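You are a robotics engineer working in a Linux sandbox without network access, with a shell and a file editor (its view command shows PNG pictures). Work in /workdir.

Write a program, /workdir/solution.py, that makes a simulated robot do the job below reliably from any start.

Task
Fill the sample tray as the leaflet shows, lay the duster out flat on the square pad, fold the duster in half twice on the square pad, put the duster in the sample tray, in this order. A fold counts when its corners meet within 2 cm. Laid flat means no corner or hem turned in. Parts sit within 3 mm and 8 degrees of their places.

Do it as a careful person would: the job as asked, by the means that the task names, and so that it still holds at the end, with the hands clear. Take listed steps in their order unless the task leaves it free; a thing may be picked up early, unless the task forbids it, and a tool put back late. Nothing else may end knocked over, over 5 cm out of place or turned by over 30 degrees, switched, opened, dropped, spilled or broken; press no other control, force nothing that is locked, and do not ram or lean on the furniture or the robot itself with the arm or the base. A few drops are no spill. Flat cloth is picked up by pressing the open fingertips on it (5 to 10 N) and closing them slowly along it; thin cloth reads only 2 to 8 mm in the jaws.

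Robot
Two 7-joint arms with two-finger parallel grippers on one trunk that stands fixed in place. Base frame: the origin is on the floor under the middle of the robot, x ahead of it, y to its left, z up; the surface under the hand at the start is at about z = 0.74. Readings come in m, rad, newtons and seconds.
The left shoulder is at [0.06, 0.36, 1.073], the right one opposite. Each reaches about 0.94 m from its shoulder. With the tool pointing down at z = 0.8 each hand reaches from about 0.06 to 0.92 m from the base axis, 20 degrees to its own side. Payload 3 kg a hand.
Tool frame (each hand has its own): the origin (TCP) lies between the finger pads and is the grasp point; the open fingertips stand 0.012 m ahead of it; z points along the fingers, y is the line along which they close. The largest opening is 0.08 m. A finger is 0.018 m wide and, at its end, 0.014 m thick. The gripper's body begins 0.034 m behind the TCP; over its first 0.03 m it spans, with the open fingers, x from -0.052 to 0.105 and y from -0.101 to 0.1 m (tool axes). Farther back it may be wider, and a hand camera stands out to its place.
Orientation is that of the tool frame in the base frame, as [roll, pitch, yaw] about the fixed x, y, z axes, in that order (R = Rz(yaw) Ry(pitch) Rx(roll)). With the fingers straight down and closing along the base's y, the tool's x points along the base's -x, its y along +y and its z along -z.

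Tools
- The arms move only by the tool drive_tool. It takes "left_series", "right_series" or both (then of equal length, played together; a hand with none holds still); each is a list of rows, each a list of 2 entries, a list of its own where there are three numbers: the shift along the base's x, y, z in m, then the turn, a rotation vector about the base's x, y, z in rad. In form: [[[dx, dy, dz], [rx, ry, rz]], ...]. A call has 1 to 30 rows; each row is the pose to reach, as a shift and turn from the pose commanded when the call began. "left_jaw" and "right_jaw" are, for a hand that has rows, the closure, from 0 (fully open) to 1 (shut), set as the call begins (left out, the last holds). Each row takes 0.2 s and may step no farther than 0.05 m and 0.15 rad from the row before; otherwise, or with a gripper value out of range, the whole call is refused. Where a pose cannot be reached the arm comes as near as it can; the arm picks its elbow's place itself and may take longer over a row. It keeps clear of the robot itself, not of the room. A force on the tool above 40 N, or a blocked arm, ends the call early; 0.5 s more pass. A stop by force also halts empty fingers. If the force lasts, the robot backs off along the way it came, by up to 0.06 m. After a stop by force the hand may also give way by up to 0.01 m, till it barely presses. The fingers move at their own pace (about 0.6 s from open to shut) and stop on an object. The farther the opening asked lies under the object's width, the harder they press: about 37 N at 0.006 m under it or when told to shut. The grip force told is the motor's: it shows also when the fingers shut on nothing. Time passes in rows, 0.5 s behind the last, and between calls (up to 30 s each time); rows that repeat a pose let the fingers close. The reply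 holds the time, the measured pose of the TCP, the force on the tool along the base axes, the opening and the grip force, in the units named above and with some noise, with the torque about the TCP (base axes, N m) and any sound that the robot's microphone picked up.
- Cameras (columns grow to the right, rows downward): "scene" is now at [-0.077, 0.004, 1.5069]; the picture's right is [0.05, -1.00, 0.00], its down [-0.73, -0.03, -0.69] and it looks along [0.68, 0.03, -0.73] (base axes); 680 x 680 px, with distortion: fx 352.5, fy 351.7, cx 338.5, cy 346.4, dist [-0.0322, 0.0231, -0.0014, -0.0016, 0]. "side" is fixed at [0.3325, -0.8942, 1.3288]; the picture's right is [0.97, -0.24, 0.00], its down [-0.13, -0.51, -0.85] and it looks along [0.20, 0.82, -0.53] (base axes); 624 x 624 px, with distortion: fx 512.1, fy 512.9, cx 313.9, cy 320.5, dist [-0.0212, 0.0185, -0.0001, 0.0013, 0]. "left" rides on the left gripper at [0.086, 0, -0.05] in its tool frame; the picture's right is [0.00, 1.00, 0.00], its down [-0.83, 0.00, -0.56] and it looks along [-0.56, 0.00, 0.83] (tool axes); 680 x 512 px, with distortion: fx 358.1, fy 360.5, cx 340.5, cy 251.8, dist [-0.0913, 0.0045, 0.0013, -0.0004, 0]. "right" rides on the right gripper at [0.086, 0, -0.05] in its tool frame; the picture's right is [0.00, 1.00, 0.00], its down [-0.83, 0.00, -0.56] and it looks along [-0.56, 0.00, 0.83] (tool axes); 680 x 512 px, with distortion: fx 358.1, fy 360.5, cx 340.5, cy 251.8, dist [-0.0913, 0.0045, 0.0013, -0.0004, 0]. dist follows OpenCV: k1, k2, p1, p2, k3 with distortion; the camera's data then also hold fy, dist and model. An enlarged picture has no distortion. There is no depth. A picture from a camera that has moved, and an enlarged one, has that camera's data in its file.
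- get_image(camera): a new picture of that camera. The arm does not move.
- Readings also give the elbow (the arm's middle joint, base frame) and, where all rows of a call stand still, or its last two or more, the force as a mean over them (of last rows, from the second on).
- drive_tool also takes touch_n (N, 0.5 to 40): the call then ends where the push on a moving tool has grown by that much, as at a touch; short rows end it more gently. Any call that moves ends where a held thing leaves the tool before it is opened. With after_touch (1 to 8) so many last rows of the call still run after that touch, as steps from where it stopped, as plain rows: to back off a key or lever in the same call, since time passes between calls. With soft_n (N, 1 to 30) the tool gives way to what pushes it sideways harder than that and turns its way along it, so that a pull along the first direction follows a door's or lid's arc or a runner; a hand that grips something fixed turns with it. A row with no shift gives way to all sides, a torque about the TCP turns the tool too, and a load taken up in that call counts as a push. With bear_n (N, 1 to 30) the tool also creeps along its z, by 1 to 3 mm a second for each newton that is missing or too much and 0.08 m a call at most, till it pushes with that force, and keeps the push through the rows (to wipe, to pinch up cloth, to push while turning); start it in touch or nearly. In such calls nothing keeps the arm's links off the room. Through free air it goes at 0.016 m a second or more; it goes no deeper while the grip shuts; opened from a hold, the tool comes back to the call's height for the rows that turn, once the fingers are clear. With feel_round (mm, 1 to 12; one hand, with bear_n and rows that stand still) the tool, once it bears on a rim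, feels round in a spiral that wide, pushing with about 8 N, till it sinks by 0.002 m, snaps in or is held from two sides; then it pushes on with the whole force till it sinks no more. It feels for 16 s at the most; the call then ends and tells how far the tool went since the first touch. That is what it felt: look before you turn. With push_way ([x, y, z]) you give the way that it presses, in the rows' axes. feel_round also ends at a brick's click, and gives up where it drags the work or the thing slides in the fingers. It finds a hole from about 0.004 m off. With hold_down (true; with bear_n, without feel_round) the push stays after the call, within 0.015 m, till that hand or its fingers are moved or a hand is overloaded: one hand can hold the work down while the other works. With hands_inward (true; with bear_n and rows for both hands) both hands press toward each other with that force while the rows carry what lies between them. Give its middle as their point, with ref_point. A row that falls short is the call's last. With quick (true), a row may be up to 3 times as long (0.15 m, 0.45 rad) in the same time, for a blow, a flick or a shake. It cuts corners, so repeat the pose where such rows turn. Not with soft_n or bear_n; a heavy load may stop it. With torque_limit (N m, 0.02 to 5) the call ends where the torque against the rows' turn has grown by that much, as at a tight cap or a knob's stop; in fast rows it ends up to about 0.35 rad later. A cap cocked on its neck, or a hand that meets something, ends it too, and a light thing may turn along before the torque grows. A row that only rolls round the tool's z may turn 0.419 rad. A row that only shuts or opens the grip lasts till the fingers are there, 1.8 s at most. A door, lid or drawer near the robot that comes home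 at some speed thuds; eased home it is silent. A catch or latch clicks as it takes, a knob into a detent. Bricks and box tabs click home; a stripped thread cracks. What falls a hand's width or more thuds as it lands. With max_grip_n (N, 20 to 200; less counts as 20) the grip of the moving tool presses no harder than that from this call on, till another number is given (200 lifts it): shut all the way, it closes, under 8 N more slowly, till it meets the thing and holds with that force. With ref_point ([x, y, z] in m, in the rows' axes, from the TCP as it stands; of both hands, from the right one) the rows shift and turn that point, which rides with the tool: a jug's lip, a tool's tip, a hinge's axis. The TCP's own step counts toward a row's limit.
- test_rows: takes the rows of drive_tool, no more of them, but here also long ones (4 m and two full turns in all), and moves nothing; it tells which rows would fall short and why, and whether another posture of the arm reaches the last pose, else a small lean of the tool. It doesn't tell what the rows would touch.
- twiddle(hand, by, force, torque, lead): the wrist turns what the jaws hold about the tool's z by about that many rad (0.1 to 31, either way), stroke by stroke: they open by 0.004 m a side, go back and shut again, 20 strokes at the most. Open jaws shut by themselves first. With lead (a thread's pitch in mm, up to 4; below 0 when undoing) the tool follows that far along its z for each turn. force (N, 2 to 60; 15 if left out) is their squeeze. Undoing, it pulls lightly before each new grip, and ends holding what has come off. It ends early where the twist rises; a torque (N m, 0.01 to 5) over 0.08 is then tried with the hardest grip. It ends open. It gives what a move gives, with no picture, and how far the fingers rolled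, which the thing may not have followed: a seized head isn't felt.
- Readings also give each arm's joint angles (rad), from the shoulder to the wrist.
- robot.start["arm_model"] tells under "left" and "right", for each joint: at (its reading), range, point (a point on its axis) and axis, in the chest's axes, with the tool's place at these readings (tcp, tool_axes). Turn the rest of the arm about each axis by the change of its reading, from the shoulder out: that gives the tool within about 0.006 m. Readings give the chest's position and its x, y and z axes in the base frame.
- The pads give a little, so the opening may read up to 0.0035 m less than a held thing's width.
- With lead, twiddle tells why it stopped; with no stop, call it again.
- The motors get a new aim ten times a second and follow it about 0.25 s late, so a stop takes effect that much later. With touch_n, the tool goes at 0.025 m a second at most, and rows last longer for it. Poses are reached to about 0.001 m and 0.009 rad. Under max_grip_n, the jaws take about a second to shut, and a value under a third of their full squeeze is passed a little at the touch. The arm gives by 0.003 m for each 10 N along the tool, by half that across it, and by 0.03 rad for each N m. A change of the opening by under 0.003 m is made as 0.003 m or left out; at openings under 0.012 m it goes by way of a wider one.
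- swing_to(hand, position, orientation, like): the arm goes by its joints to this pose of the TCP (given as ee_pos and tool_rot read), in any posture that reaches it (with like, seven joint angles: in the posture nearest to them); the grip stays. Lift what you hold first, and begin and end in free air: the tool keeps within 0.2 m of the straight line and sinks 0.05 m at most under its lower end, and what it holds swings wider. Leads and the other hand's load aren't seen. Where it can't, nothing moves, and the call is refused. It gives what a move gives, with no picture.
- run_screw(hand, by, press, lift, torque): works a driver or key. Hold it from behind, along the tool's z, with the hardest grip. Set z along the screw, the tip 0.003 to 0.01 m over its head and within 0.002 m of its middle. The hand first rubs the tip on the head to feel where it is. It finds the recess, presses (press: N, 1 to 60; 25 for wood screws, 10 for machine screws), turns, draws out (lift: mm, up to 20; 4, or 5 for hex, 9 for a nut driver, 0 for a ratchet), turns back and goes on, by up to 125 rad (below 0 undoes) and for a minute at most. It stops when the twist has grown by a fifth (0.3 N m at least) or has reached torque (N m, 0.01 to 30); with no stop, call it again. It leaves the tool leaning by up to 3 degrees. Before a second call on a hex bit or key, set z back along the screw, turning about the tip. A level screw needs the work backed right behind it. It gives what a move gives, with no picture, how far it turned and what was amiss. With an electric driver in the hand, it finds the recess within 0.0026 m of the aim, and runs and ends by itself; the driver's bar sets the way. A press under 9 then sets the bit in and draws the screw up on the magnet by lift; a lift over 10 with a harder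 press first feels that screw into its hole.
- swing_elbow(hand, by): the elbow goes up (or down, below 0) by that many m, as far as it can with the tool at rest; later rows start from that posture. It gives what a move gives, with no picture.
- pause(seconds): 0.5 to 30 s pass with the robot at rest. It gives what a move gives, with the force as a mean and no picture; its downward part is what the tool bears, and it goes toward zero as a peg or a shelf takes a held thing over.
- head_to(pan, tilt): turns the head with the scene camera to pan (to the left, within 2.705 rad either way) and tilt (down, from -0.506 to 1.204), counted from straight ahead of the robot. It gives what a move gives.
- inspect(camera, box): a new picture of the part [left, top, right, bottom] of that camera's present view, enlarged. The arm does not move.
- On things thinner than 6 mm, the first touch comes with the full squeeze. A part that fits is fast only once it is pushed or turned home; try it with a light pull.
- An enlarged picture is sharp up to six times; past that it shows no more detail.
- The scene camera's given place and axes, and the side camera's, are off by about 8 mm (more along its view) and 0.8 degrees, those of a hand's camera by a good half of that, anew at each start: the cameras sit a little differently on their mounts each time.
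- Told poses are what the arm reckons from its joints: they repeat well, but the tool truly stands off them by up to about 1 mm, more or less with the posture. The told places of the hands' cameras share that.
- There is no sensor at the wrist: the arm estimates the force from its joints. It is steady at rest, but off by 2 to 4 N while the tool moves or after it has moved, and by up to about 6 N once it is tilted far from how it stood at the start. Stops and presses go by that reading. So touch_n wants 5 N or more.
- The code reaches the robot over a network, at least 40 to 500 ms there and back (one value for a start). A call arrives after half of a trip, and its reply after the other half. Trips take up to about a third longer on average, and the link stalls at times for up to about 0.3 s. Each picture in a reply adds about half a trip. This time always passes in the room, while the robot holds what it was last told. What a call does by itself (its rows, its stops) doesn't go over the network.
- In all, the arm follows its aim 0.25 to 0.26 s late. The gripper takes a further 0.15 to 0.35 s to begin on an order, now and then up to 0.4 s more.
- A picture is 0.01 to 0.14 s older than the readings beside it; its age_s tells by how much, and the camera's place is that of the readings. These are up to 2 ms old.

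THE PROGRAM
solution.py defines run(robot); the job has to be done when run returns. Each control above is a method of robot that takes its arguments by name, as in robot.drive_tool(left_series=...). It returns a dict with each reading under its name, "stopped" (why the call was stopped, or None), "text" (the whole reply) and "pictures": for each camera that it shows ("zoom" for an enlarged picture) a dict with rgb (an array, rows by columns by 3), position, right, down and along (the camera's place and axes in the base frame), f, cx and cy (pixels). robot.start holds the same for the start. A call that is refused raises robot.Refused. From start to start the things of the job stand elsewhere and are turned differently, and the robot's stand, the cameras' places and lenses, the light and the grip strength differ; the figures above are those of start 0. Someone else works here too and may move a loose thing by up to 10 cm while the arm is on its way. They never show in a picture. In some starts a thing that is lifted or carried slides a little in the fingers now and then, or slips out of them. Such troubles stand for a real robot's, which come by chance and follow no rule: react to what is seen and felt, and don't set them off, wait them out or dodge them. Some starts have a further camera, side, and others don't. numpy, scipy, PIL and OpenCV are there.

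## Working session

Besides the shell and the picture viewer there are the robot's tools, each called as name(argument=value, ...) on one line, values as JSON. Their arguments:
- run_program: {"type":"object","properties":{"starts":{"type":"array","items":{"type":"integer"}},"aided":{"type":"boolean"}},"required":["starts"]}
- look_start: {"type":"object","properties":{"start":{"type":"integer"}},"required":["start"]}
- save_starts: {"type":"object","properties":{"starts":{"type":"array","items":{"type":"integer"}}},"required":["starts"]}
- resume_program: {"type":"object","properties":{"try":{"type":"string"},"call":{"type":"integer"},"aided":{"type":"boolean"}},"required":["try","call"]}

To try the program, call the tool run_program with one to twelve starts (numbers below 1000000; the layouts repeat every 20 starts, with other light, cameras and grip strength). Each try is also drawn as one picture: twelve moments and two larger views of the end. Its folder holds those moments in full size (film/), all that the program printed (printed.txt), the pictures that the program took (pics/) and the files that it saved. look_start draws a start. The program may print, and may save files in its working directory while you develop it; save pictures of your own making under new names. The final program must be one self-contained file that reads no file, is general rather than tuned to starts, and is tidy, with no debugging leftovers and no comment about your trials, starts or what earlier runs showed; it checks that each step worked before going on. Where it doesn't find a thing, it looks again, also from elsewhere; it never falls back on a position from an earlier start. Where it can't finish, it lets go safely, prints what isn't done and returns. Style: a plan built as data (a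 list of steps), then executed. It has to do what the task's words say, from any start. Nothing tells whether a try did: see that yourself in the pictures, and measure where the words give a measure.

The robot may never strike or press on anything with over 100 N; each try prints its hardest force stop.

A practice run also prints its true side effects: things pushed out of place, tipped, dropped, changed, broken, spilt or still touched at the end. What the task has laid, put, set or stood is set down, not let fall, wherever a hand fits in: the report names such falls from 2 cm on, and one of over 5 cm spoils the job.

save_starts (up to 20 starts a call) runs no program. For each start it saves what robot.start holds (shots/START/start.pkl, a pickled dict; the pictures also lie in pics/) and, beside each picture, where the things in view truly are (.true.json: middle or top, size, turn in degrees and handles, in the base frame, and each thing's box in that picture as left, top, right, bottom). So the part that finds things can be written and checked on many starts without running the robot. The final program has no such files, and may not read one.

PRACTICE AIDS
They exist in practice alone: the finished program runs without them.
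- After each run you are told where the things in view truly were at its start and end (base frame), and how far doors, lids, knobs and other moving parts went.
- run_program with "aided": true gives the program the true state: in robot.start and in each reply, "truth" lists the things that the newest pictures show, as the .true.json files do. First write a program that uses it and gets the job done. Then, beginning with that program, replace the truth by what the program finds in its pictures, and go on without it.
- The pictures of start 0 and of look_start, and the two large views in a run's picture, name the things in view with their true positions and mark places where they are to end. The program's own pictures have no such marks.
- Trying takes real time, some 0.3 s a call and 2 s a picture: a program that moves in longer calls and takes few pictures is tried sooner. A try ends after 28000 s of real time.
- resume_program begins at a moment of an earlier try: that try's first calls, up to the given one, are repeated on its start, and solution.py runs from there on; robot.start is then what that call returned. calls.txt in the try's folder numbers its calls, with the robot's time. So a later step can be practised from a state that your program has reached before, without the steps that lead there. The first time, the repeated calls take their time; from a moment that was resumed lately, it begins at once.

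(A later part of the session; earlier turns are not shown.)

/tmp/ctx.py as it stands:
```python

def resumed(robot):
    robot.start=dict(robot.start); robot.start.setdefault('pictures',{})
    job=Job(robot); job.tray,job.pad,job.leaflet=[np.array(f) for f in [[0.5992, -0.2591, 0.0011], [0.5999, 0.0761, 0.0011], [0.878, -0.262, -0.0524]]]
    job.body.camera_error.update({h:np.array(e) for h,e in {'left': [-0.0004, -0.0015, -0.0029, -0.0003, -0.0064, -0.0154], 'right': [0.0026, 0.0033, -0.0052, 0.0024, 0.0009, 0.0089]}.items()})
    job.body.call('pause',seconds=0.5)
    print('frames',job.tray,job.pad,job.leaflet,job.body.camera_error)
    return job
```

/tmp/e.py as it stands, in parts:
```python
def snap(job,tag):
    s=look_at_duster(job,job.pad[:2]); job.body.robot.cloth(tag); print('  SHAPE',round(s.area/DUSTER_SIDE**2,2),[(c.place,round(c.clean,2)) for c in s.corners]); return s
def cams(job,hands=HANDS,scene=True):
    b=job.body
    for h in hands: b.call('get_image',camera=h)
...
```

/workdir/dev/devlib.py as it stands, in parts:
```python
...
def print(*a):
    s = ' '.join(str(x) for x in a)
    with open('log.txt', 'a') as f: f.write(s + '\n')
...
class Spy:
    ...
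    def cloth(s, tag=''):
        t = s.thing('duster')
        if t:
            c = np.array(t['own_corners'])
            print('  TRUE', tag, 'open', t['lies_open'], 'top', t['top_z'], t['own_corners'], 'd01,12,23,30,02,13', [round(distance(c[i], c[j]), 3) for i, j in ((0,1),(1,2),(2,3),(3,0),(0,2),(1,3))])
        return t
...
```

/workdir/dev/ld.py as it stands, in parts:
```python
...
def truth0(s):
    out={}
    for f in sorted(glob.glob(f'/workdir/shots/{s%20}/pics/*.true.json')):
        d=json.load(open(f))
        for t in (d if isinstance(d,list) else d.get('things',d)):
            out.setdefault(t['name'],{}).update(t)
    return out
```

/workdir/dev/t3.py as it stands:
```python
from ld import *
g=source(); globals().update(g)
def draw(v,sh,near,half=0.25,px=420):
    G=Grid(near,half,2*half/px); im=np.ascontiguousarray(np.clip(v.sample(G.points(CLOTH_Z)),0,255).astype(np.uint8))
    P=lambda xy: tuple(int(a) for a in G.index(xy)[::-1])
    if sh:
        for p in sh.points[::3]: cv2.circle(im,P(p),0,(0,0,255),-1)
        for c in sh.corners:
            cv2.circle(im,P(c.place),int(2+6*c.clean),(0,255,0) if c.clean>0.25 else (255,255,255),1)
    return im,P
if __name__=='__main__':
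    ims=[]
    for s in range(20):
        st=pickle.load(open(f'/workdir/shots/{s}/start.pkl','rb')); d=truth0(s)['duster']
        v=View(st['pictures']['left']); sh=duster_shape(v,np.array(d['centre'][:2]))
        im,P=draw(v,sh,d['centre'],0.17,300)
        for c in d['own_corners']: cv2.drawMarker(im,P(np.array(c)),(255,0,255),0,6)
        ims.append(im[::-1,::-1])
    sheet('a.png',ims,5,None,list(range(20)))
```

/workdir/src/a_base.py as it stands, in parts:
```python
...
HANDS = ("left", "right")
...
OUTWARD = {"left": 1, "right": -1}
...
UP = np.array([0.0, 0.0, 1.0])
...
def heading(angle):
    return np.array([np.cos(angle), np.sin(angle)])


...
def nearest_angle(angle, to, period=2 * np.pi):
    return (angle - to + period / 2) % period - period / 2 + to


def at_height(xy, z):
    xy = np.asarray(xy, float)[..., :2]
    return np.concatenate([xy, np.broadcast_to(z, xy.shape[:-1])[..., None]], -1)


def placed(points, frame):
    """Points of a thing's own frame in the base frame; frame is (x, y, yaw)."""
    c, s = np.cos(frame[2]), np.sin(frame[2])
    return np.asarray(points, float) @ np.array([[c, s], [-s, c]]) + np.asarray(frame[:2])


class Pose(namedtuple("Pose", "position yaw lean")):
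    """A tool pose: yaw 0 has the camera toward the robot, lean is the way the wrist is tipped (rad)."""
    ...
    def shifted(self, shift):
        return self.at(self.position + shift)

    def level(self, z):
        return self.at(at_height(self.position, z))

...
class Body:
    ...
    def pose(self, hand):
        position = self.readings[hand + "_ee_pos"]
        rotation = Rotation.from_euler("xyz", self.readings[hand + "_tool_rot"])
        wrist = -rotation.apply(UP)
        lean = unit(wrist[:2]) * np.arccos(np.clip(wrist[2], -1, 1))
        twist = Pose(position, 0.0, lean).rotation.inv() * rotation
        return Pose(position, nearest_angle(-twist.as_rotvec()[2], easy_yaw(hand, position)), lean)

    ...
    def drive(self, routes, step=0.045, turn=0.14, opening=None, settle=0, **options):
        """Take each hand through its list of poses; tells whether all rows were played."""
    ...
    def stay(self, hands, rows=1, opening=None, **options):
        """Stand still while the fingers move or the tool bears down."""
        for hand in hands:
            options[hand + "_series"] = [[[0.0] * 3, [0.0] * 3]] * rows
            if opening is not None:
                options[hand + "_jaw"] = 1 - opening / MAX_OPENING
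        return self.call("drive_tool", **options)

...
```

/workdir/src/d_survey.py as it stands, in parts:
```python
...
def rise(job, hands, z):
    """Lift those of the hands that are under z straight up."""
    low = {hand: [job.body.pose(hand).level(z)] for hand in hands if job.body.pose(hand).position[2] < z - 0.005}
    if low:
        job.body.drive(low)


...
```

```bash
cd /workdir; cat src/g_cloth.py; cat dev/x.py dev/devlib.py dev/ld.py dev/mk.sh dev/rs.sh dev/last.sh dev/pics.py dev/e5.py
```

```text
# ---------------------------------------------------------------- handling the duster

PINCH_OPENING = 0.035
PINCH_FORCE = 7
PINCH_Z = TABLE_Z + 0.019
HOVER_Z = TABLE_Z + 0.075


def other(hand):
    return HANDS[hand == "left"]


def spot_duster(job):
    """Where the duster lies, roughly, by the head's camera."""
    park(job, *HANDS)
    for pan in (0.0, 0.45, -0.45):
        job.body.call("head_to", pan=pan, tilt=0.87)
        shape = duster_shape(job.body.view("scene"), WORK_MIDDLE + [0, 0.2], WORK_HALF, cell=0.003)
        if shape and shape.area > 0.006:
            return shape.middle
    raise Trouble("the duster is not in sight")


def look_at_duster(job, near):
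    """The duster's whole outline, seen from above by the left camera."""
    for attempt in range(4):
        rise(job, HANDS, 0.86)
        yaw = -np.pi / 2 + 0.5 * (attempt % 2)
        pose = eased("left", looking_pose(at_height(near + heading(yaw) * 0.07, TABLE_Z), 0.45, yaw, 0.15))
        aside = eased("right", Pose([job.pad[0] - 0.08, min(job.pad[1], near[1]) - 0.42, 0.95], np.pi / 2))
        if pose and job.body.drive({"left": [pose], "right": [aside]}, opening=MAX_OPENING):
            view = job.body.view("left")
            shape = duster_shape(view, near)
            if shape and shape.area > 0.006:
                if clear_of_fingers(view, at_height(shape.points, CLOTH_Z)).all():
                    return shape
                near = (shape.points.min(0) + shape.points.max(0)) / 2
                continue
        near = spot_duster(job)
    raise Trouble("the duster cannot be seen whole")


def pinch_pose(hand, place, closing, like=None):
    """A pose over place whose fingers close along a direction, both tips level; None if out of reach."""
    like = easy_yaw(hand, place) if like is None else like
    yaw = nearest_angle(bearing(closing) + np.pi / 2, like, np.pi)
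    return eased(hand, Pose(at_height(place, PINCH_Z), yaw), heading(yaw), most=0.4)


def holds(job, hand):
    return 0.0008 < job.body.opening(hand) < 0.025


def pinch(job, poses, opening=PINCH_OPENING):
    """Press the open fingertips on the cloth and close them along it."""
    body = job.body
    rise(job, poses, HOVER_Z)
    body.drive({hand: [pose.level(HOVER_Z)] for hand, pose in poses.items()}, opening=opening)
    body.drive({hand: [pose.level(PINCH_Z + 0.012), pose] for hand, pose in poses.items()}, step=0.025)
    body.stay(poses, 4, bear_n=PINCH_FORCE)
    body.stay(poses, 2, opening=0.0, bear_n=PINCH_FORCE)
    body.drive({hand: [body.pose(hand).shifted(UP * 0.03)] for hand in poses}, step=0.015, opening=0.0)
    if not all(holds(job, hand) for hand in poses):
        raise Trouble("the pinch took no cloth")


def carry(job, routes, step=0.03, settle=0):
    """Move the hands that hold the cloth, leaning them where the reach asks for it."""
    routes = {hand: [eased(hand, pose) or pose for pose in poses] for hand, poses in routes.items()}
    if not job.body.drive(routes, step=step, settle=settle) or not all(holds(job, hand) for hand in routes):
        raise Trouble("the duster slipped or the hands were stopped")


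def let_go(job, hands):
    job.body.stay(hands, 2, opening=PINCH_OPENING)
    rise(job, hands, HOVER_Z)


def in_line(middle, along, span, z, lean=0.0):
    """Poses for both hands, span apart along a direction that runs from the right hand to the left."""
    yaw = nearest_angle(bearing(along), np.pi / 2)
    return {hand: Pose(at_height(middle + along * OUTWARD[hand] * span / 2, z),
                       yaw - np.pi * (hand == "left"), along * OUTWARD[hand] * lean) for hand in HANDS}


def hand_span(job):
    return distance(*(job.body.pose(hand).position for hand in HANDS))


def pull_taut(job, most):
    """Draw the hands apart till the cloth between them is taut."""
    poses = {hand: job.body.pose(hand) for hand in HANDS}
    along = unit(poses["left"].position - poses["right"].position)
    more = (most - hand_span(job)) / 2
    if more > 0.002:
        job.body.drive({hand: [pose.shifted(along * OUTWARD[hand] * more)] for hand, pose in poses.items()},
                       step=0.005, touch_n=5)
    return hand_span(job) - 0.008


def lift_and_trail(job, shape):
    """Hang the duster from one hand and lay it down in a trail, whose tip is a corner."""
    corner = max(shape.corners, key=lambda c: c.clean, default=None)
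    options = []
    if corner and corner.clean > 0.3:
        end, index = max((shape.straight_from(corner, way, 0.006) for way in (1, -1)),
                         key=lambda found: distance(found[0], corner.place))
        steps = min(max(distance(end, corner.place) - 0.015, 0.015), 0.09) / shape.STEP
        way = np.sign(nearest_angle(index - corner.index, 0, len(shape.points)))
        options.append(int(corner.index + way * steps) % len(shape.points))
    options += list(np.argsort(-np.linalg.norm(shape.points - shape.middle, axis=1))[::10])
    poses = (pinch_pose("left", shape.points[i] + shape.inward(i) * 0.014, shape.inward(i)) for i in options)
    pose = next((pose for pose in poses if pose), None)
    if pose is None:
        raise Trouble("the duster is out of reach")
    pinch(job, {"left": pose})
    x, y = np.clip(job.pad[0] - 0.05, 0.43, 0.52), job.pad[1]
    yaw = nearest_angle(-np.pi / 2, pose.yaw)
    carry(job, {"left": [Pose(at_height((pose.position[:2] + shape.middle) / 2, 0.95), pose.yaw),
                         Pose(at_height(shape.middle, 1.15), pose.yaw), Pose([x, y - 0.12, 1.15], yaw)]},
          step=0.04, settle=3)
    carry(job, {"left": [Pose([x, y - 0.10, 1.11], yaw), Pose([x, y + 0.20, 0.81], yaw),
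                         Pose([x, y + 0.27, 0.785], yaw)]})


def spread_across(job):
    """Take the trail's tip too, stretch the duster between the hands and lay it down toward the back."""
    held = job.body.pose("left").position[:2]
    view = look_from(job, "right", looking_pose(at_height(held - [0, 0.27], TABLE_Z), 0.30, np.pi / 2, 0.35))
    shape = duster_shape(view, held - [0, 0.2], 0.25)
    if shape is None:
        raise Trouble("the duster's trail is not in sight")
    index = shape.farthest_from(held)
    tip = shape.points[index]
    inward = unit(shape.points[np.linalg.norm(shape.points - tip, axis=1) < 0.04].mean(0) - tip)
    pose = pinch_pose("right", tip + inward * 0.02, normal(inward), np.pi / 2)
    if pose is None:
        raise Trouble("the trail's tip is out of reach")
    pinch(job, {"right": pose})
    span = distance(held, pose.position[:2]) - 0.02
    x, y, across = max(job.pad[0] - 0.19, 0.34), job.pad[1] + 0.03, np.array([0.0, 1.0])
    carry(job, {hand: [job.body.pose(hand).level(0.87), pose]
                for hand, pose in in_line(np.array([x, y]), across, span, 1.02).items()})
    span = pull_taut(job, 0.40)
    job.body.robot.cloth('taut')
    legs = [in_line(np.array([x + ahead, y]), across, span, z) for ahead, z in ((0, 1.01), (0.24, 0.78), (0.28, 0.77))]
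    carry(job, {hand: [leg[hand] for leg in legs] for hand in HANDS})
    let_go(job, HANDS)
    return np.array([x + 0.17, y])


def best_edge(shape):
    """Pinch poses for both hands on the longest straight edge that starts at a clean corner, or None."""
    options = []
    for corner in (corner for corner in shape.corners if corner.clean > 0.25):
        for way in (1, -1):
            end, _ = shape.straight_from(corner, way)
            length, along = distance(end, corner.place), unit(end - corner.place)
            inward = normal(along) * way
            partner = max((c.clean for c in shape.corners if distance(c.place, end) < 0.02), default=0)
            places = sorted((corner.place + along * 0.016, end - along * 0.016), key=lambda place: -place[1])
            poses = {hand: pinch_pose(hand, place + inward * 0.028, inward, -OUTWARD[hand] * np.pi / 2)
                     for hand, place in zip(HANDS, places)}
            if length > 0.17 and abs(along[1]) > 0.4 and all(poses.values()):
                options.append((length + 0.1 * (corner.clean + partner), poses, inward))
    return max(options, key=lambda option: option[0])[1:] if options else None


def lay_out(job, poses, inward):
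    """Lift the duster by an edge and draw it down onto the pad, the free edge first."""
    pinch(job, poses)
    back = np.array([np.sign(inward[0]), 0.0])
    across, span = np.array([0.0, 1.0]), hand_span(job)
    start = job.pad[:2] + back * 0.18
    start[0] = max(start[0], 0.33)
    middle = np.mean([pose.position[:2] for pose in poses.values()], 0)
    along = unit(poses["left"].position[:2] - poses["right"].position[:2])
    legs = [in_line(middle + inward * 0.1, along, span, 0.92), in_line(start, across, span, 1.04)]
    carry(job, {hand: [leg[hand] for leg in legs] for hand in HANDS}, settle=2)
    span = min(pull_taut(job, DUSTER_SIDE - 0.03) + 0.004, DUSTER_SIDE - 0.032)
    job.body.robot.cloth('hung')
    legs = [in_line(start, across, span, 1.015), in_line(job.pad[:2] - back * 0.085, across, span, 0.785),
            in_line(job.pad[:2] - back * 0.118, across, span, 0.775),
            in_line(job.pad[:2] - back * 0.112, across, span, PINCH_Z)]
    carry(job, {hand: [leg[hand] for leg in legs] for hand in HANDS})
    job.body.robot.cloth('laid')
    job.body.stay(HANDS, 3, bear_n=4)
    job.body.stay(HANDS, 3, opening=PINCH_OPENING, bear_n=4)
    rise(job, HANDS, HOVER_Z)


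def snap(job,tag):
    s=look_at_duster(job,job.pad[:2]); job.body.robot.cloth(tag); print('  SHAPE',round(s.area/DUSTER_SIDE**2,2),[(c.place,round(c.clean,2)) for c in s.corners]); return s
def cams(job,hands=HANDS,scene=True):
    b=job.body
    for h in hands: b.call('get_image',camera=h)
def corner_pose(hand,place,inward,depth,lean=0.15):
    p=pinch_pose(hand,place+inward*depth,inward,-OUTWARD[hand]*np.pi/2)
    q=Pose(p.position,p.yaw,-heading(p.yaw)*lean)
    return q if np.linalg.norm(p.lean)<lean and in_reach(hand,q) else p
def pair(poses,middle,along,span,z):
    was=bearing(poses['left'].position-poses['right'].position); t=nearest_angle(bearing(along)-was,0)
    return {h:Pose(at_height(middle+along*OUTWARD[h]*span/2,z),p.yaw+t,placed(p.lean,(0,0,t))) for h,p in poses.items()}
def route(legs): return {h:[l[h] for l in legs] for h in legs[0]}
def pinch_seq(job,poses,opening,force=7,pics=False):
    body=job.body
    rise(job, poses, HOVER_Z)
    body.drive({hand: [pose.level(HOVER_Z)] for hand, pose in poses.items()}, opening=opening)
    body.drive({hand: [pose.level(PINCH_Z + 0.008)] for hand, pose in poses.items()}, step=0.025)
    for h,p in poses.items():
        body.move(h,p); body.stay([h],3,bear_n=force)
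        if pics: cams(job,[h])
        body.stay([h],2,opening=0.0,bear_n=force)
        body.move(h,body.pose(h).shifted(UP*0.006),opening=0.0)
    body.drive({hand: [body.pose(hand).shifted(UP * 0.02)] for hand in poses}, step=0.015, opening=0.0)
    if pics: cams(job,poses)
    return all(holds(job,h) for h in poses)
def spread(job,poses,outs,wide=0.06,force=5,pics=True):
    b=job.body
    b.drive({h:[p.level(0.80)] for h,p in poses.items()},opening=0.0)
    b.drive({h:[p.level(0.759)] for h,p in poses.items()},step=0.02)
    b.stay(poses,4,bear_n=force)
    if pics: cams(job,poses)
    for w in (wide/3,wide*2/3,wide):
        b.drive({h:[b.pose(h).shifted([*(outs[h]*wide/6),0])] for h in poses},step=0.004,opening=w,bear_n=force)
    b.robot.cloth('spread')
    if pics: cams(job,poses)
    rise(job,poses,0.80)

# ======================= development only =======================
import os, pickle, time, traceback
_print = print
_log = []
def print(*a):
    s = ' '.join(str(x) for x in a)
    with open('log.txt', 'a') as f: f.write(s + '\n')
np.set_printoptions(precision=4, suppress=True, linewidth=200)
_KNOWN = ('clock','left_','right_','chest','head pan','left joints','right joints','taken')
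class Spy:
    def __init__(s, robot):
        s._r = robot; s.start = robot.start; s.Refused = robot.Refused; s.n = 0; s.truth = robot.start.get('truth'); s.last=dict(robot.start); s.npic=0
    def __getattr__(s, name):
        f = getattr(s._r, name)
        def g(**k):
            try: r = f(**k)
            except s.Refused as e:
                print('   REFUSED', name, e); raise
            s.n += 1
            s.last.update({a:b for a,b in r.items() if a!='pictures'})
            if r.get('truth'): s.truth = r['truth']
            extra = [l for l in r['text'].split('\n') if not l.startswith(_KNOWN) and 'times; it has' not in l]
            hs = [h for h in HANDS if h + '_series' in k]
            opts = {a: (round(b,3) if isinstance(b,float) else b) for a, b in k.items() if 'series' not in a}
            line = f"   [{s.n}] t={s.last['clock']} {name} {opts}"
            if name != 'test_rows':
                for h in hs: line += f" {h[0].upper()}x{len(k[h+'_series'])} {r[h+'_ee_pos']} F{r[h+'_wrist_force']} o={r[h+'_opening']}/{r[h+'_finger_force']}"
            for c, p in r.get('pictures', {}).items():
                pickle.dump(dict(p, rgb=cv2.imencode('.png', p['rgb'])[1], cam=k.get('camera'), truth=s.truth), open(f'p{s.n:03d}.pkl', 'wb'))
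            print(line, *extra)
            return r
        return g
    def thing(s, name, key=None):
        for t in s.truth or []:
            if t['name'] == name and (key is None or key in t): return t
    def cloth(s, tag=''):
        t = s.thing('duster')
        if t:
            c = np.array(t['own_corners'])
            print('  TRUE', tag, 'open', t['lies_open'], 'top', t['top_z'], t['own_corners'], 'd01,12,23,30,02,13', [round(distance(c[i], c[j]), 3) for i, j in ((0,1),(1,2),(2,3),(3,0),(0,2),(1,3))])
        return t
def dev(fn):
    def run(robot):
        t0 = time.time()
        try: fn(Spy(robot))
        except Exception:
            print(traceback.format_exc()); _print('EXC', traceback.format_exc()[-300:])
        print('real', time.time() - t0)
    return run
import sys,pickle,glob,os,cv2,numpy as np
sys.path.insert(0,'/workdir')
def source(*names):
    g={}
    for f in sorted(glob.glob('/workdir/src/*.py')):
        if not names or os.path.basename(f)[0] in names: exec(compile(open(f).read(),f,'exec'),g)
    return g
def load(f):
    p=pickle.load(open(f,'rb')); p['rgb']=cv2.imdecode(p['rgb'],1); return p
def thing(p,name,key=None):
    for t in p['truth'] or []:
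        if t['name']==name and (key is None or key in t): return t
def sheet(out,ims,cols,w=None,labels=None):
    r=[]
    for i,im in enumerate(ims):
        im=np.clip(im,0,255).astype(np.uint8)
        if im.ndim==2: im=np.dstack([im]*3)
        im=np.ascontiguousarray(im[...,::-1])
        if w: im=cv2.resize(im,(w,int(im.shape[0]*w/im.shape[1])),interpolation=cv2.INTER_AREA if w<im.shape[1] else cv2.INTER_CUBIC)
        if labels: cv2.putText(im,str(labels[i]),(3,13),0,0.45,(0,0,0),3);cv2.putText(im,str(labels[i]),(3,13),0,0.45,(0,255,255),1)
        r.append(im)
    h=max(i.shape[0] for i in r); ww=max(i.shape[1] for i in r)
    r=[cv2.copyMakeBorder(i,0,h-i.shape[0],0,ww-i.shape[1],0) for i in r]
    while len(r)%cols: r.append(r[0]*0)
    cv2.imwrite('/workdir/view/'+out,np.vstack([np.hstack(r[i:i+cols]) for i in range(0,len(r),cols)]))
np.set_printoptions(precision=4,suppress=True,linewidth=200)
import json
def truth0(s):
    out={}
    for f in sorted(glob.glob(f'/workdir/shots/{s%20}/pics/*.true.json')):
        d=json.load(open(f))
        for t in (d if isinstance(d,list) else d.get('things',d)):
            out.setdefault(t['name'],{}).update(t)
    return out
#!/bin/bash
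cat "$@" > /workdir/solution.py
#!/bin/bash
# rs.sh run_dir experiment.py
cd /workdir; python dev/ctx.py $1 > /tmp/ctx.py; cat src/*.py dev/devlib.py /tmp/ctx.py $2 > solution.py; python -c "import solution"
#!/bin/bash
d=$(ls -d /workdir/runs/* | tail -1); date +%T; grep -E "TRUE|SHAPE|real|Error|Trouble|TROUBLE|stopped|reach|NOTE$1" $d/log.txt | cut -c1-${2:-200}
import sys
from ld import *
d=sorted(glob.glob('/workdir/runs/*'))[-1] if sys.argv[1]=='-' else '/workdir/runs/'+sys.argv[1]
cols,w=int(sys.argv[2]),int(sys.argv[3])
fs=sorted(glob.glob(d+'/p[0-9]*.pkl'))
if len(sys.argv)>4: fs=[f for f in fs if eval(sys.argv[4],{'n':int(f[-7:-4])})]
ims=[load(f)['rgb'] for f in fs]
sheet('a.png',[im[20:,90:590] if im.shape[:2]==(512,680) and load(f)["f"]<380 else im for im,f in zip(ims,fs)],cols,w,[f[-7:-4] for f in fs])
@dev
def run(robot):
    job=Job(robot); b=job.body
    find_furniture(job); near=spot_duster(job); measure_tray(job); measure_pad(job)
    print('frames',job.tray,job.pad,job.leaflet,b.camera_error)
    for i in range(4):
        shape=look_at_duster(job,near); robot.cloth(f'look{i}')
        print('  SHAPE',round(shape.area/0.28**2,2),[(c.place,round(c.clean,2)) for c in shape.corners])
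        if shape.area>0.93*0.28**2 and i>1: break
        try:
            edge=best_edge(shape)
            if edge: print('LAY',edge); lay_out(job,*edge); near=job.pad[:2]
            else: print('TRAIL'); lift_and_trail(job,shape); robot.cloth('kite'); near=spread_across(job)
        except Trouble as t:
            print('TROUBLE',t); let_go(job,HANDS); near=spot_duster(job)
    else: look_at_duster(job,near); robot.cloth('end')
```

View /workdir/start0/pics/000_scene.png

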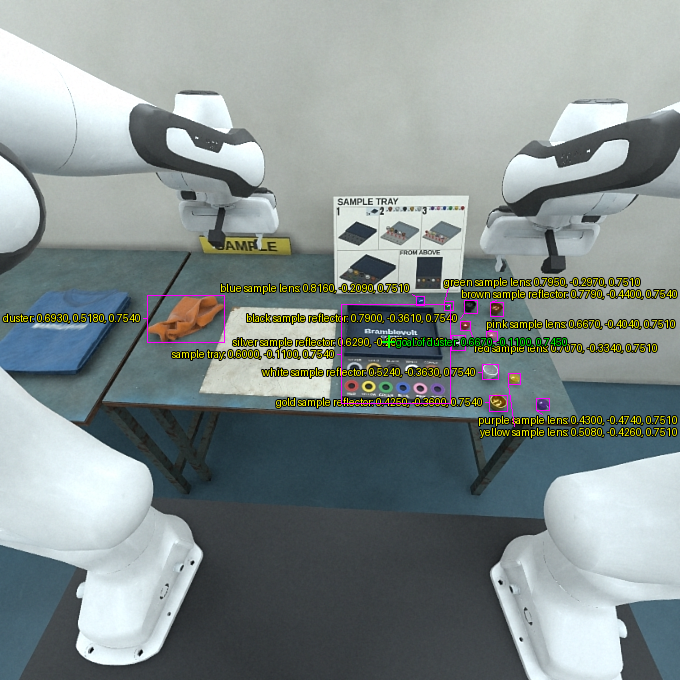

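```bash
cd /workdir/dev; python -c "
from ld import *
for s in range(20):
    t=truth0(s); print(s,t['duster'])
"; cat e7.py; cat ctx.py; cat looks.py; ls ../runs
```

```text
0 {'name': 'duster', 'centre': [0.693, 0.518, 0.754], 'corners': [[0.613, 0.528, 0.744], [0.763, 0.421, 0.751], [0.812, 0.573, 0.741], [0.617, 0.6, 0.772]], 'top_z': 0.789, 'own_corners': [[0.639, 0.593, 0.741], [0.629, 0.509, 0.741], [0.766, 0.445, 0.742], [0.812, 0.573, 0.741]], 'lies_open': 0.36, 'box': [285, 210, 356, 240]}
1 {'name': 'duster', 'centre': [0.49, 0.509, 0.754], 'corners': [[0.412, 0.563, 0.759], [0.543, 0.388, 0.753], [0.608, 0.482, 0.741], [0.46, 0.608, 0.75]], 'top_z': 0.793, 'own_corners': [[0.47, 0.59, 0.741], [0.414, 0.528, 0.741], [0.545, 0.42, 0.743], [0.608, 0.482, 0.741]], 'lies_open': 0.36, 'box': [165, 306, 242, 331]}
2 {'name': 'duster', 'centre': [0.624, 0.401, 0.755], 'corners': [[0.551, 0.478, 0.741], [0.622, 0.331, 0.75], [0.709, 0.3, 0.753], [0.696, 0.498, 0.741]], 'top_z': 0.8, 'own_corners': [[0.551, 0.478, 0.741], [0.566, 0.385, 0.741], [0.704, 0.328, 0.742], [0.696, 0.498, 0.741]], 'lies_open': 0.36, 'box': [-6, 428, 125, 552]}
3 {'name': 'duster', 'centre': [0.604, 0.394, 0.754], 'corners': [[0.524, 0.39, 0.767], [0.67, 0.285, 0.751], [0.675, 0.44, 0.747], [0.54, 0.493, 0.745]], 'top_z': 0.783, 'own_corners': [[0.561, 0.469, 0.741], [0.535, 0.389, 0.741], [0.667, 0.304, 0.741], [0.645, 0.385, 0.759]], 'lies_open': 0.34, 'box': [135, 250, 211, 275]}
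4 {'name': 'duster', 'centre': [0.691, 0.379, 0.756], 'corners': [[0.612, 0.407, 0.741], [0.721, 0.273, 0.741], [0.817, 0.391, 0.741], [0.671, 0.466, 0.747]], 'top_z': 0.809, 'own_corners': [[0.671, 0.45, 0.741], [0.63, 0.378, 0.741], [0.721, 0.273, 0.741], [0.817, 0.391, 0.741]], 'lies_open': 0.3, 'box': [-6, 438, 146, 577]}
5 {'name': 'duster', 'centre': [0.439, 0.455, 0.754], 'corners': [[0.348, 0.456, 0.741], [0.516, 0.35, 0.751], [0.525, 0.487, 0.741], [0.359, 0.539, 0.751]], 'top_z': 0.783, 'own_corners': [[0.385, 0.526, 0.741], [0.363, 0.448, 0.741], [0.515, 0.386, 0.741], [0.49, 0.529, 0.741]], 'lies_open': 0.39, 'box': [94, 242, 197, 280]}
6 {'name': 'duster', 'centre': [0.594, 0.476, 0.753], 'corners': [[0.494, 0.514, 0.743], [0.675, 0.367, 0.749], [0.707, 0.457, 0.745], [0.518, 0.566, 0.748]], 'top_z': 0.786, 'own_corners': [[0.541, 0.539, 0.741], [0.518, 0.456, 0.742], [0.674, 0.396, 0.741], [0.636, 0.492, 0.748]], 'lies_open': 0.39, 'box': [171, 237, 256, 262]}
7 {'name': 'duster', 'centre': [0.685, 0.425, 0.755], 'corners': [[0.603, 0.5, 0.773], [0.603, 0.403, 0.765], [0.771, 0.32, 0.758], [0.798, 0.502, 0.742]], 'top_z': 0.788, 'own_corners': [[0.637, 0.495, 0.741], [0.615, 0.421, 0.741], [0.773, 0.329, 0.741], [0.798, 0.502, 0.742]], 'lies_open': 0.45, 'box': [-3, 427, 180, 531]}
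8 {'name': 'duster', 'centre': [0.607, 0.392, 0.755], 'corners': [[0.52, 0.435, 0.742], [0.656, 0.27, 0.751], [0.706, 0.39, 0.748], [0.549, 0.48, 0.749]], 'top_z': 0.781, 'own_corners': [[0.565, 0.457, 0.741], [0.535, 0.386, 0.741], [0.658, 0.295, 0.742], [0.633, 0.411, 0.758]], 'lies_open': 0.37, 'box': [149, 218, 226, 247]}
9 {'name': 'duster', 'centre': [0.541, 0.327, 0.756], 'corners': [[0.474, 0.384, 0.743], [0.461, 0.295, 0.756], [0.594, 0.235, 0.757], [0.651, 0.41, 0.745]], 'top_z': 0.792, 'own_corners': [[0.516, 0.395, 0.741], [0.475, 0.328, 0.742], [0.597, 0.248, 0.741], [0.651, 0.41, 0.745]], 'lies_open': 0.37, 'box': [143, 268, 232, 297]}
10 {'name': 'duster', 'centre': [0.503, 0.403, 0.757], 'corners': [[0.451, 0.371, 0.745], [0.582, 0.3, 0.751], [0.595, 0.478, 0.741], [0.444, 0.482, 0.742]], 'top_z': 0.803, 'own_corners': [[0.461, 0.494, 0.741], [0.445, 0.395, 0.741], [0.584, 0.317, 0.741], [0.595, 0.478, 0.741]], 'lies_open': 0.35, 'box': [31, 492, 263, 642]}
11 {'name': 'duster', 'centre': [0.574, 0.249, 0.753], 'corners': [[0.521, 0.216, 0.741], [0.664, 0.15, 0.751], [0.681, 0.311, 0.741], [0.504, 0.335, 0.763]], 'top_z': 0.783, 'own_corners': [[0.523, 0.324, 0.741], [0.504, 0.244, 0.741], [0.651, 0.176, 0.741], [0.681, 0.311, 0.741]], 'lies_open': 0.39, 'box': [248, 254, 321, 279]}
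12 {'name': 'duster', 'centre': [0.535, 0.419, 0.757], 'corners': [[0.483, 0.488, 0.749], [0.489, 0.359, 0.772], [0.591, 0.319, 0.751], [0.61, 0.508, 0.742]], 'top_z': 0.798, 'own_corners': [[0.532, 0.492, 0.741], [0.479, 0.433, 0.741], [0.588, 0.346, 0.742], [0.61, 0.508, 0.742]], 'lies_open': 0.35, 'box': [246, 260, 303, 288]}
13 {'name': 'duster', 'centre': [0.65, 0.514, 0.756], 'corners': [[0.545, 0.549, 0.741], [0.649, 0.439, 0.75], [0.764, 0.485, 0.745], [0.69, 0.639, 0.741]], 'top_z': 0.79, 'own_corners': [[0.545, 0.549, 0.741], [0.579, 0.503, 0.741], [0.739, 0.455, 0.741], [0.69, 0.639, 0.741]], 'lies_open': 0.4, 'box': [95, 287, 203, 317]}
14 {'name': 'duster', 'centre': [0.682, 0.44, 0.756], 'corners': [[0.632, 0.524, 0.744], [0.652, 0.361, 0.751], [0.75, 0.356, 0.75], [0.767, 0.538, 0.745]], 'top_z': 0.795, 'own_corners': [[0.646, 0.508, 0.741], [0.619, 0.435, 0.742], [0.748, 0.372, 0.741], [0.767, 0.538, 0.745]], 'lies_open': 0.35, 'box': [183, 218, 253, 252]}
15 {'name': 'duster', 'centre': [0.515, 0.45, 0.754], 'corners': [[0.421, 0.495, 0.745], [0.525, 0.362, 0.747], [0.601, 0.346, 0.752], [0.603, 0.549, 0.741]], 'top_z': 0.786, 'own_corners': [[0.459, 0.517, 0.741], [0.453, 0.434, 0.741], [0.586, 0.379, 0.742], [0.603, 0.549, 0.741]], 'lies_open': 0.4, 'box': [140, 270, 242, 298]}
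16 {'name': 'duster', 'centre': [0.636, 0.357, 0.753], 'corners': [[0.557, 0.408, 0.762], [0.549, 0.344, 0.741], [0.725, 0.284, 0.746], [0.746, 0.436, 0.741]], 'top_z': 0.787, 'own_corners': [[0.561, 0.407, 0.741], [0.57, 0.332, 0.741], [0.725, 0.305, 0.741], [0.746, 0.436, 0.741]], 'lies_open': 0.36, 'box': [94, 241, 193, 270]}
17 {'name': 'duster', 'centre': [0.593, 0.453, 0.756], 'corners': [[0.508, 0.518, 0.741], [0.583, 0.375, 0.751], [0.67, 0.359, 0.741], [0.666, 0.563, 0.741]], 'top_z': 0.793, 'own_corners': [[0.508, 0.518, 0.741], [0.534, 0.448, 0.742], [0.67, 0.359, 0.741], [0.666, 0.563, 0.741]], 'lies_open': 0.36, 'box': [67, 268, 170, 303]}
18 {'name': 'duster', 'centre': [0.561, 0.469, 0.754], 'corners': [[0.476, 0.547, 0.746], [0.487, 0.444, 0.749], [0.651, 0.365, 0.751], [0.665, 0.535, 0.742]], 'top_z': 0.787, 'own_corners': [[0.496, 0.54, 0.741], [0.491, 0.46, 0.741], [0.647, 0.394, 0.742], [0.665, 0.535, 0.742]], 'lies_open': 0.4, 'box': [211, 217, 287, 242]}
19 {'name': 'duster', 'centre': [0.532, 0.485, 0.755], 'corners': [[0.463, 0.474, 0.761], [0.625, 0.4, 0.745], [0.648, 0.525, 0.741], [0.444, 0.574, 0.758]], 'top_z': 0.79, 'own_corners': [[0.465, 0.575, 0.741], [0.469, 0.479, 0.741], [0.619, 0.42, 0.741], [0.648, 0.525, 0.741]], 'lies_open': 0.35, 'box': [168, 236, 248, 261]}
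def side_look(job,p,yaw,hand='left',r=0.04):
    b=job.body
    rise(job,[hand],0.83)
    b.move(hand,eased(hand,Pose(at_height(p[:2]-heading(yaw)*0.015,0.785),yaw)),opening=0.08); b.pictures.setdefault(hand,None)
    b.close_up(hand,at_height(p,0.748),r)
@dev
def run(robot):
    job=resumed(robot); b=job.body
    s=snap(job,'start')
    cs=sorted(s.corners,key=lambda c:c.place[0])
    fl=max(cs[2:],key=lambda c:c.place[1]); nl=max(cs[:2],key=lambda c:c.place[1])
    side_look(job,fl.place+[-0.012,-0.012],-np.pi/2,r=0.03)
    side_look(job,nl.place+[0.012,-0.012],-np.pi/2,r=0.03)
    for t,o in ((0.25,0.004),(0.5,0.0025),(0.72,0.0)):
        p=nl.place+(fl.place-nl.place)*t+[0,-0.013]
        pose=pinch_pose('left',p,np.array([1.0,0]),-np.pi/2)
        b.move('left',pose.level(0.80),opening=0.035); b.move('left',pose); b.stay(['left'],4,bear_n=7)
        b.stay(['left'],2,opening=o,bear_n=7)
        b.move('left',pose.level(0.80)); b.close_up('left',at_height(p,0.79),0.035); robot.cloth('lifted')
        b.move('left',pose.level(0.76)); b.stay(['left'],2,opening=0.05); b.move('left',pose.level(0.785),opening=0.08)
        b.close_up('left',at_height(p,0.748),0.04)
    s=snap(job,'done')
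import sys,re
for l in open(f'/workdir/runs/{sys.argv[1]}/log.txt'):
    if l.startswith('frames'):
        fr=[[float(x) for x in v.split()] for v in re.findall(r"\[([^\]]*)\]",l)[:3]]
        E={h:[float(x) for x in v.split(',')] for h,v in re.findall(r"'(left|right)': array\(\[([^\]]*)\]",l)}
        print(f'''
def resumed(robot):
    robot.start=dict(robot.start); robot.start.setdefault('pictures',{{}})
    job=Job(robot); job.tray,job.pad,job.leaflet=[np.array(f) for f in {fr}]
    job.body.camera_error.update({{h:np.array(e) for h,e in {E}.items()}})
    job.body.call('pause',seconds=0.5)
    print('frames',job.tray,job.pad,job.leaflet,job.body.camera_error)
    return job
''')
        break
import sys,re
from t3 import *
def errs(d):
    for l in open(d+'/log.txt'):
        if l.startswith('frames'):
            m=re.findall(r"'(left|right)': array\(\[([^\]]*)\]",l)
            return {h:np.array([float(x) for x in v.split(',')]) for h,v in m}
def looks(d,half=0.24,px=300):
    E=errs(d); out=[]; L=open(d+'/log.txt').read().split('\n'); last=None; on=False
    pad=np.array(truth0(int(d.split('start')[1]))['square pad']['top'][:2])
    for l in L:
        if l.startswith('frames'): on=True
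        m=re.match(r"\s+\[(\d+)\].*(get_image|inspect) \{'camera': '(left|right)'",l)
        if m and on:
            p=load(f'{d}/p{int(m[1]):03d}.pkl'); v=View(p,E[m[3]]); t=thing(p,'duster')
            c=np.array(t['centre'][:2]) if t else pad
            sh=duster_shape(v,c); im,P=draw(v,sh,c,half,px)
            if t:
                for q in t['own_corners']: cv2.drawMarker(im,P(np.array(q)),(255,0,255),0,6)
            out.append((im[::-1,::-1],f"{d.split('start')[1]}:{m[1]}{m[3][0]} {t['lies_open'] if t else ''} {sh.area/0.0713 if sh else 0:.2f}"))
    return out
if __name__=='__main__':
    n=int(sys.argv[2]); px=int(sys.argv[3]); ims=[];lb=[]
    for s in sys.argv[4:]:
        o=looks(f'/workdir/runs/{sys.argv[1]}_start{s}',px=px)
        o=o[:n] if n>0 else o[n:]
        o+=[(np.zeros((px,px,3)),'')]*(abs(n)-len(o))
        ims+=[a for a,b in o]; lb+=[b for a,b in o]
    sheet('a.png',ims,abs(n),None,lb)
002_start0
003_start1
004_start1
004_start10
004_start2
004_start5
005_start0
005_start11
005_start13
005_start18
005_start3
005_start5
005_start7
005_start9
006_start7
007_start0
007_start10
007_start11
007_start3
007_start5
007_start6
007_start7
007_start8
008_start8
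009_start8
010_start8
011_start8
012_start8
013_start8
```

```bash
cd /workdir; cat >> dev/x.py <<'EOF'
def quad(s):
    (cx,cy),(w,h),a=cv2.minAreaRect(np.float32(s.points)); a=nearest_angle(np.radians(a),0,np.pi/2)
    loc=placed(s.points-[cx,cy],(0,0,-a)); lo,hi=loc.min(0),loc.max(0)
    return np.array([cx,cy,a]),(hi-lo)/2
def down(job,poses,opening,force=4,z=0.759):
    b=job.body
    rise(job,poses,0.79)
    b.drive({h:[p.level(0.79)] for h,p in poses.items()},opening=opening)
    b.drive({h:[p.level(z)] for h,p in poses.items()},step=0.02)
    if force: b.stay(poses,4,bear_n=force)
def slide(job,shifts,force=4,step=0.01,**k):
    b=job.body
    if force: k['bear_n']=force
    return b.drive({h:[b.pose(h).shifted([*d,0])] for h,d in shifts.items()},step=step,**k)
EOF
cat > dev/e7.py <<'EOF'
@dev
def run(robot):
    job=resumed(robot); b=job.body
    s=snap(job,'start'); f,h=quad(s); print('NOTE',f,h)
    X,Y=heading(f[2]),heading(f[2]+np.pi/2)
    P={k:Pose(at_height(placed([-h[0]+0.015,OUTWARD[k]*(h[1]-0.02)],f),0.759),f[2]-OUTWARD[k]*np.pi/2) for k in HANDS}
    down(job,P,0.0); slide(job,{k:-X*0.08 for k in HANDS}); robot.cloth('dragged near'); rise(job,HANDS,0.8)
    s=snap(job,'a'); f,h=quad(s); print('NOTE',f,h)
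    X,Y=heading(f[2]),heading(f[2]+np.pi/2)
    # press on the far hem and rub inward
    P={k:Pose(at_height(placed([h[0]-0.012,OUTWARD[k]*(h[1]-0.02)],f),0.759),f[2]-OUTWARD[k]*np.pi/2) for k in HANDS}
    down(job,P,0.0); slide(job,{k:-X*0.04 for k in HANDS}); robot.cloth('rubbed'); cams(job); rise(job,HANDS,0.8)
    s=snap(job,'b')
EOF
cat dev/x.py dev/e7.py > /tmp/e.py; dev/rs.sh 007_start8 /tmp/e.py
```

```text
(no output)
```

resume_program(try="007_start8", call=73, aided=true)

```text
start 8: the program ran to its end; ended at 189 s after 21 calls; force stops 0; side effects: none; picture: runs/014_start8/film.png
truly, at the start (base frame, m): gold sample reflector middle [0.54, -0.456, 0.754], turned 112.0 degrees; white sample reflector middle [0.571, -0.535, 0.754], turned -15.0 degrees; silver sample reflector middle [0.784, -0.476, 0.754], turned -99.0 degrees; brown sample reflector middle [0.46, -0.578, 0.754], turned -107.0 degrees; black sample reflector middle [0.72, -0.457, 0.754], turned 15.0 degrees; blue sample lens middle [0.507, -0.512, 0.751], turned -179.0 degrees; pink sample lens middle [0.472, -0.462, 0.751], turned 83.0 degrees; red sample lens middle [0.664, -0.521, 0.751], turned -85.0 degrees; purple sample lens middle [0.657, -0.47, 0.751], turned 98.0 degrees; yellow sample lens middle [0.811, -0.596, 0.751], turned 148.0 degrees; green sample lens middle [0.809, -0.351, 0.751], turned -125.0 degrees; duster middle [0.607, 0.392, 0.755], its own corners [[0.565, 0.457, 0.741], [0.535, 0.386, 0.741], [0.658, 0.295, 0.742], [0.633, 0.411, 0.758]], 37% lying open; square pad top [0.6, 0.075, 0.742], turned -90.0 degrees; sample tray top [0.667, -0.26, 0.745], turned -90.0 degrees; sample tray middle [0.6, -0.26, 0.754], turned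 -90.0 degrees
truly, at the end (base frame, m): gold sample reflector middle [0.54, -0.456, 0.754], turned 112.0 degrees; white sample reflector middle [0.571, -0.535, 0.754], turned -15.0 degrees; silver sample reflector middle [0.784, -0.476, 0.754], turned -99.0 degrees; brown sample reflector middle [0.46, -0.578, 0.754], turned -107.0 degrees; black sample reflector middle [0.72, -0.457, 0.754], turned 15.0 degrees; blue sample lens middle [0.507, -0.512, 0.751], turned -179.0 degrees; pink sample lens middle [0.472, -0.462, 0.751], turned 83.0 degrees; red sample lens middle [0.664, -0.521, 0.751], turned -85.0 degrees; purple sample lens middle [0.657, -0.47, 0.751], turned 98.0 degrees; yellow sample lens middle [0.811, -0.596, 0.751], turned 148.0 degrees; green sample lens middle [0.809, -0.351, 0.751], turned -125.0 degrees; duster middle [0.545, 0.074, 0.746], its own corners [[0.422, -0.055, 0.742], [0.427, 0.208, 0.742], [0.649, 0.204, 0.744], [0.654, -0.061, 0.743]], 86% lying open; square pad top [0.6, 0.075, 0.742], turned -90.0 degrees; sample tray top [0.667, -0.26, 0.745], turned -90.0 degrees; sample tray middle [0.6, -0.26, 0.754], turned -90.0 degrees
```

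```bash
cd /workdir; dev/last.sh; cd dev; python looks.py 014 5 380 8
```

```text
19:08:12
  TRUE start open 0.84 top 0.765 [[0.502, -0.056, 0.743], [0.504, 0.207, 0.743], [0.728, 0.198, 0.743], [0.724, -0.058, 0.743]] d01,12,23,30,02,13 [0.263, 0.224, 0.256, 0.222, 0.34, 0.344]
  SHAPE 0.84 [(array([ 0.5006, -0.0557]), 0.76), (array([ 0.7315, -0.057 ]), 0.45), (array([0.7189, 0.2095]), 0.1), (array([0.5037, 0.207 ]), 0.86)]
NOTE [ 0.6176  0.0754 -0.0017] [0.1175 0.1358]
  TRUE dragged near open 0.97 top 0.754 [[0.421, -0.055, 0.742], [0.424, 0.208, 0.743], [0.68, 0.203, 0.754], [0.682, -0.062, 0.743]] d01,12,23,30,02,13 [0.263, 0.256, 0.265, 0.261, 0.366, 0.373]
  TRUE a open 0.97 top 0.754 [[0.422, -0.055, 0.743], [0.427, 0.208, 0.742], [0.68, 0.203, 0.754], [0.682, -0.062, 0.743]] d01,12,23,30,02,13 [0.263, 0.253, 0.265, 0.26, 0.365, 0.371]
  SHAPE 0.96 [(array([ 0.4227, -0.0558]), 0.65), (array([ 0.6807, -0.0618]), 0.82), (array([0.6823, 0.2018]), 0.76), (array([0.4277, 0.2082]), 0.87)]
NOTE [ 0.5553  0.075  -0.0164] [0.1308 0.1343]
  TRUE rubbed open 0.84 top 0.765 [[0.422, -0.055, 0.742], [0.427, 0.208, 0.742], [0.644, 0.205, 0.743], [0.645, -0.061, 0.743]] d01,12,23,30,02,13 [0.263, 0.217, 0.266, 0.223, 0.342, 0.346]
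  TRUE b open 0.86 top 0.762 [[0.422, -0.055, 0.742], [0.427, 0.208, 0.742], [0.649, 0.204, 0.744], [0.654, -0.061, 0.743]] d01,12,23,30,02,13 [0.263, 0.222, 0.265, 0.232, 0.344, 0.352]
  SHAPE 0.85 [(array([ 0.4239, -0.0557]), 0.71), (array([ 0.6538, -0.0606]), 0.76), (array([0.647 , 0.2059]), 0.73), (array([0.4284, 0.2084]), 0.89)]
real 55.669931173324585
```

View /workdir/view/a.png

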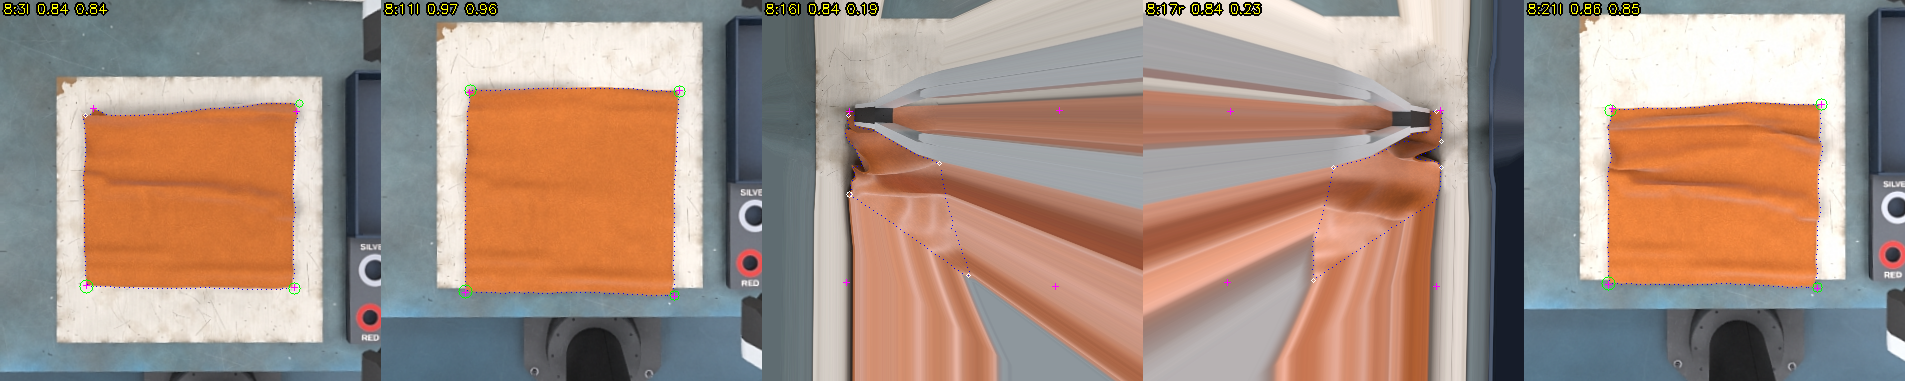

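```bash
cd /workdir; cat > dev/e7.py <<'EOF'
@dev
def run(robot):
    job=resumed(robot); b=job.body
    s=snap(job,'start'); f,h=quad(s); print('NOTE',f,h)
    X,Y=heading(f[2]),heading(f[2]+np.pi/2)
    P={k:Pose(at_height(placed([h[0]-0.014,OUTWARD[k]*(h[1]-0.02)],f),0.759),f[2]-OUTWARD[k]*np.pi/2) for k in HANDS}
    down(job,P,0.0,force=3); cams(job); slide(job,{k:X*0.04 for k in HANDS},force=3); robot.cloth('V1'); rise(job,HANDS,0.8)
    s=snap(job,'a'); f,h=quad(s); print('NOTE',f,h)
    X,Y=heading(f[2]),heading(f[2]+np.pi/2)
    P={k:Pose(at_height(placed([h[0]-0.06,OUTWARD[k]*(h[1]-0.02)],f),0.759),f[2]-OUTWARD[k]*np.pi/2) for k in HANDS}
    down(job,P,0.0,force=4)
    b.drive({k:[b.pose(k).shifted(UP*0.0015)] for k in HANDS})
    cams(job); slide(job,{k:X*0.09 for k in HANDS},force=0); robot.cloth('V2'); rise(job,HANDS,0.8)
    s=snap(job,'b')
EOF
cat dev/x.py dev/e7.py > /tmp/e.py; dev/rs.sh 007_start8 /tmp/e.py
```

```text
(no output)
```

resume_program(try="011_start8", call=103, aided=true)

```text
start 8: the program ran to its end; ended at 230 s after 24 calls; force stops 0; side effects: none; picture: runs/015_start8/film.png
truly, at the start (base frame, m): gold sample reflector middle [0.54, -0.456, 0.754], turned 112.0 degrees; white sample reflector middle [0.571, -0.535, 0.754], turned -15.0 degrees; silver sample reflector middle [0.784, -0.476, 0.754], turned -99.0 degrees; brown sample reflector middle [0.46, -0.578, 0.754], turned -107.0 degrees; black sample reflector middle [0.72, -0.457, 0.754], turned 15.0 degrees; blue sample lens middle [0.507, -0.512, 0.751], turned -179.0 degrees; pink sample lens middle [0.472, -0.462, 0.751], turned 83.0 degrees; red sample lens middle [0.664, -0.521, 0.751], turned -85.0 degrees; purple sample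 lens middle [0.657, -0.47, 0.751], turned 98.0 degrees; yellow sample lens middle [0.811, -0.596, 0.751], turned 148.0 degrees; green sample lens middle [0.809, -0.351, 0.751], turned -125.0 degrees; duster middle [0.607, 0.392, 0.755], its own corners [[0.565, 0.457, 0.741], [0.535, 0.386, 0.741], [0.658, 0.295, 0.742], [0.633, 0.411, 0.758]], 37% lying open; square pad top [0.6, 0.075, 0.742], turned -90.0 degrees; sample tray top [0.667, -0.26, 0.745], turned -90.0 degrees; sample tray middle [0.6, -0.26, 0.754], turned -90.0 degrees
truly, at the end (base frame, m): gold sample reflector middle [0.54, -0.456, 0.754], turned 112.0 degrees; white sample reflector middle [0.571, -0.535, 0.754], turned -15.0 degrees; silver sample reflector middle [0.784, -0.476, 0.754], turned -99.0 degrees; brown sample reflector middle [0.46, -0.578, 0.754], turned -107.0 degrees; black sample reflector middle [0.72, -0.457, 0.754], turned 15.0 degrees; blue sample lens middle [0.507, -0.512, 0.751], turned -179.0 degrees; pink sample lens middle [0.472, -0.462, 0.751], turned 83.0 degrees; red sample lens middle [0.664, -0.521, 0.751], turned -85.0 degrees; purple sample lens middle [0.657, -0.47, 0.751], turned 98.0 degrees; yellow sample lens middle [0.811, -0.596, 0.751], turned 148.0 degrees; green sample lens middle [0.809, -0.351, 0.751], turned -125.0 degrees; duster middle [0.72, 0.077, 0.744], its own corners [[0.846, -0.044, 0.751], [0.802, 0.209, 0.756], [0.589, 0.2, 0.743], [0.607, -0.065, 0.754]], 89% lying open; square pad top [0.6, 0.075, 0.742], turned -90.0 degrees; sample tray top [0.667, -0.26, 0.745], turned -90.0 degrees; sample tray middle [0.6, -0.26, 0.754], turned -90.0 degrees
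```

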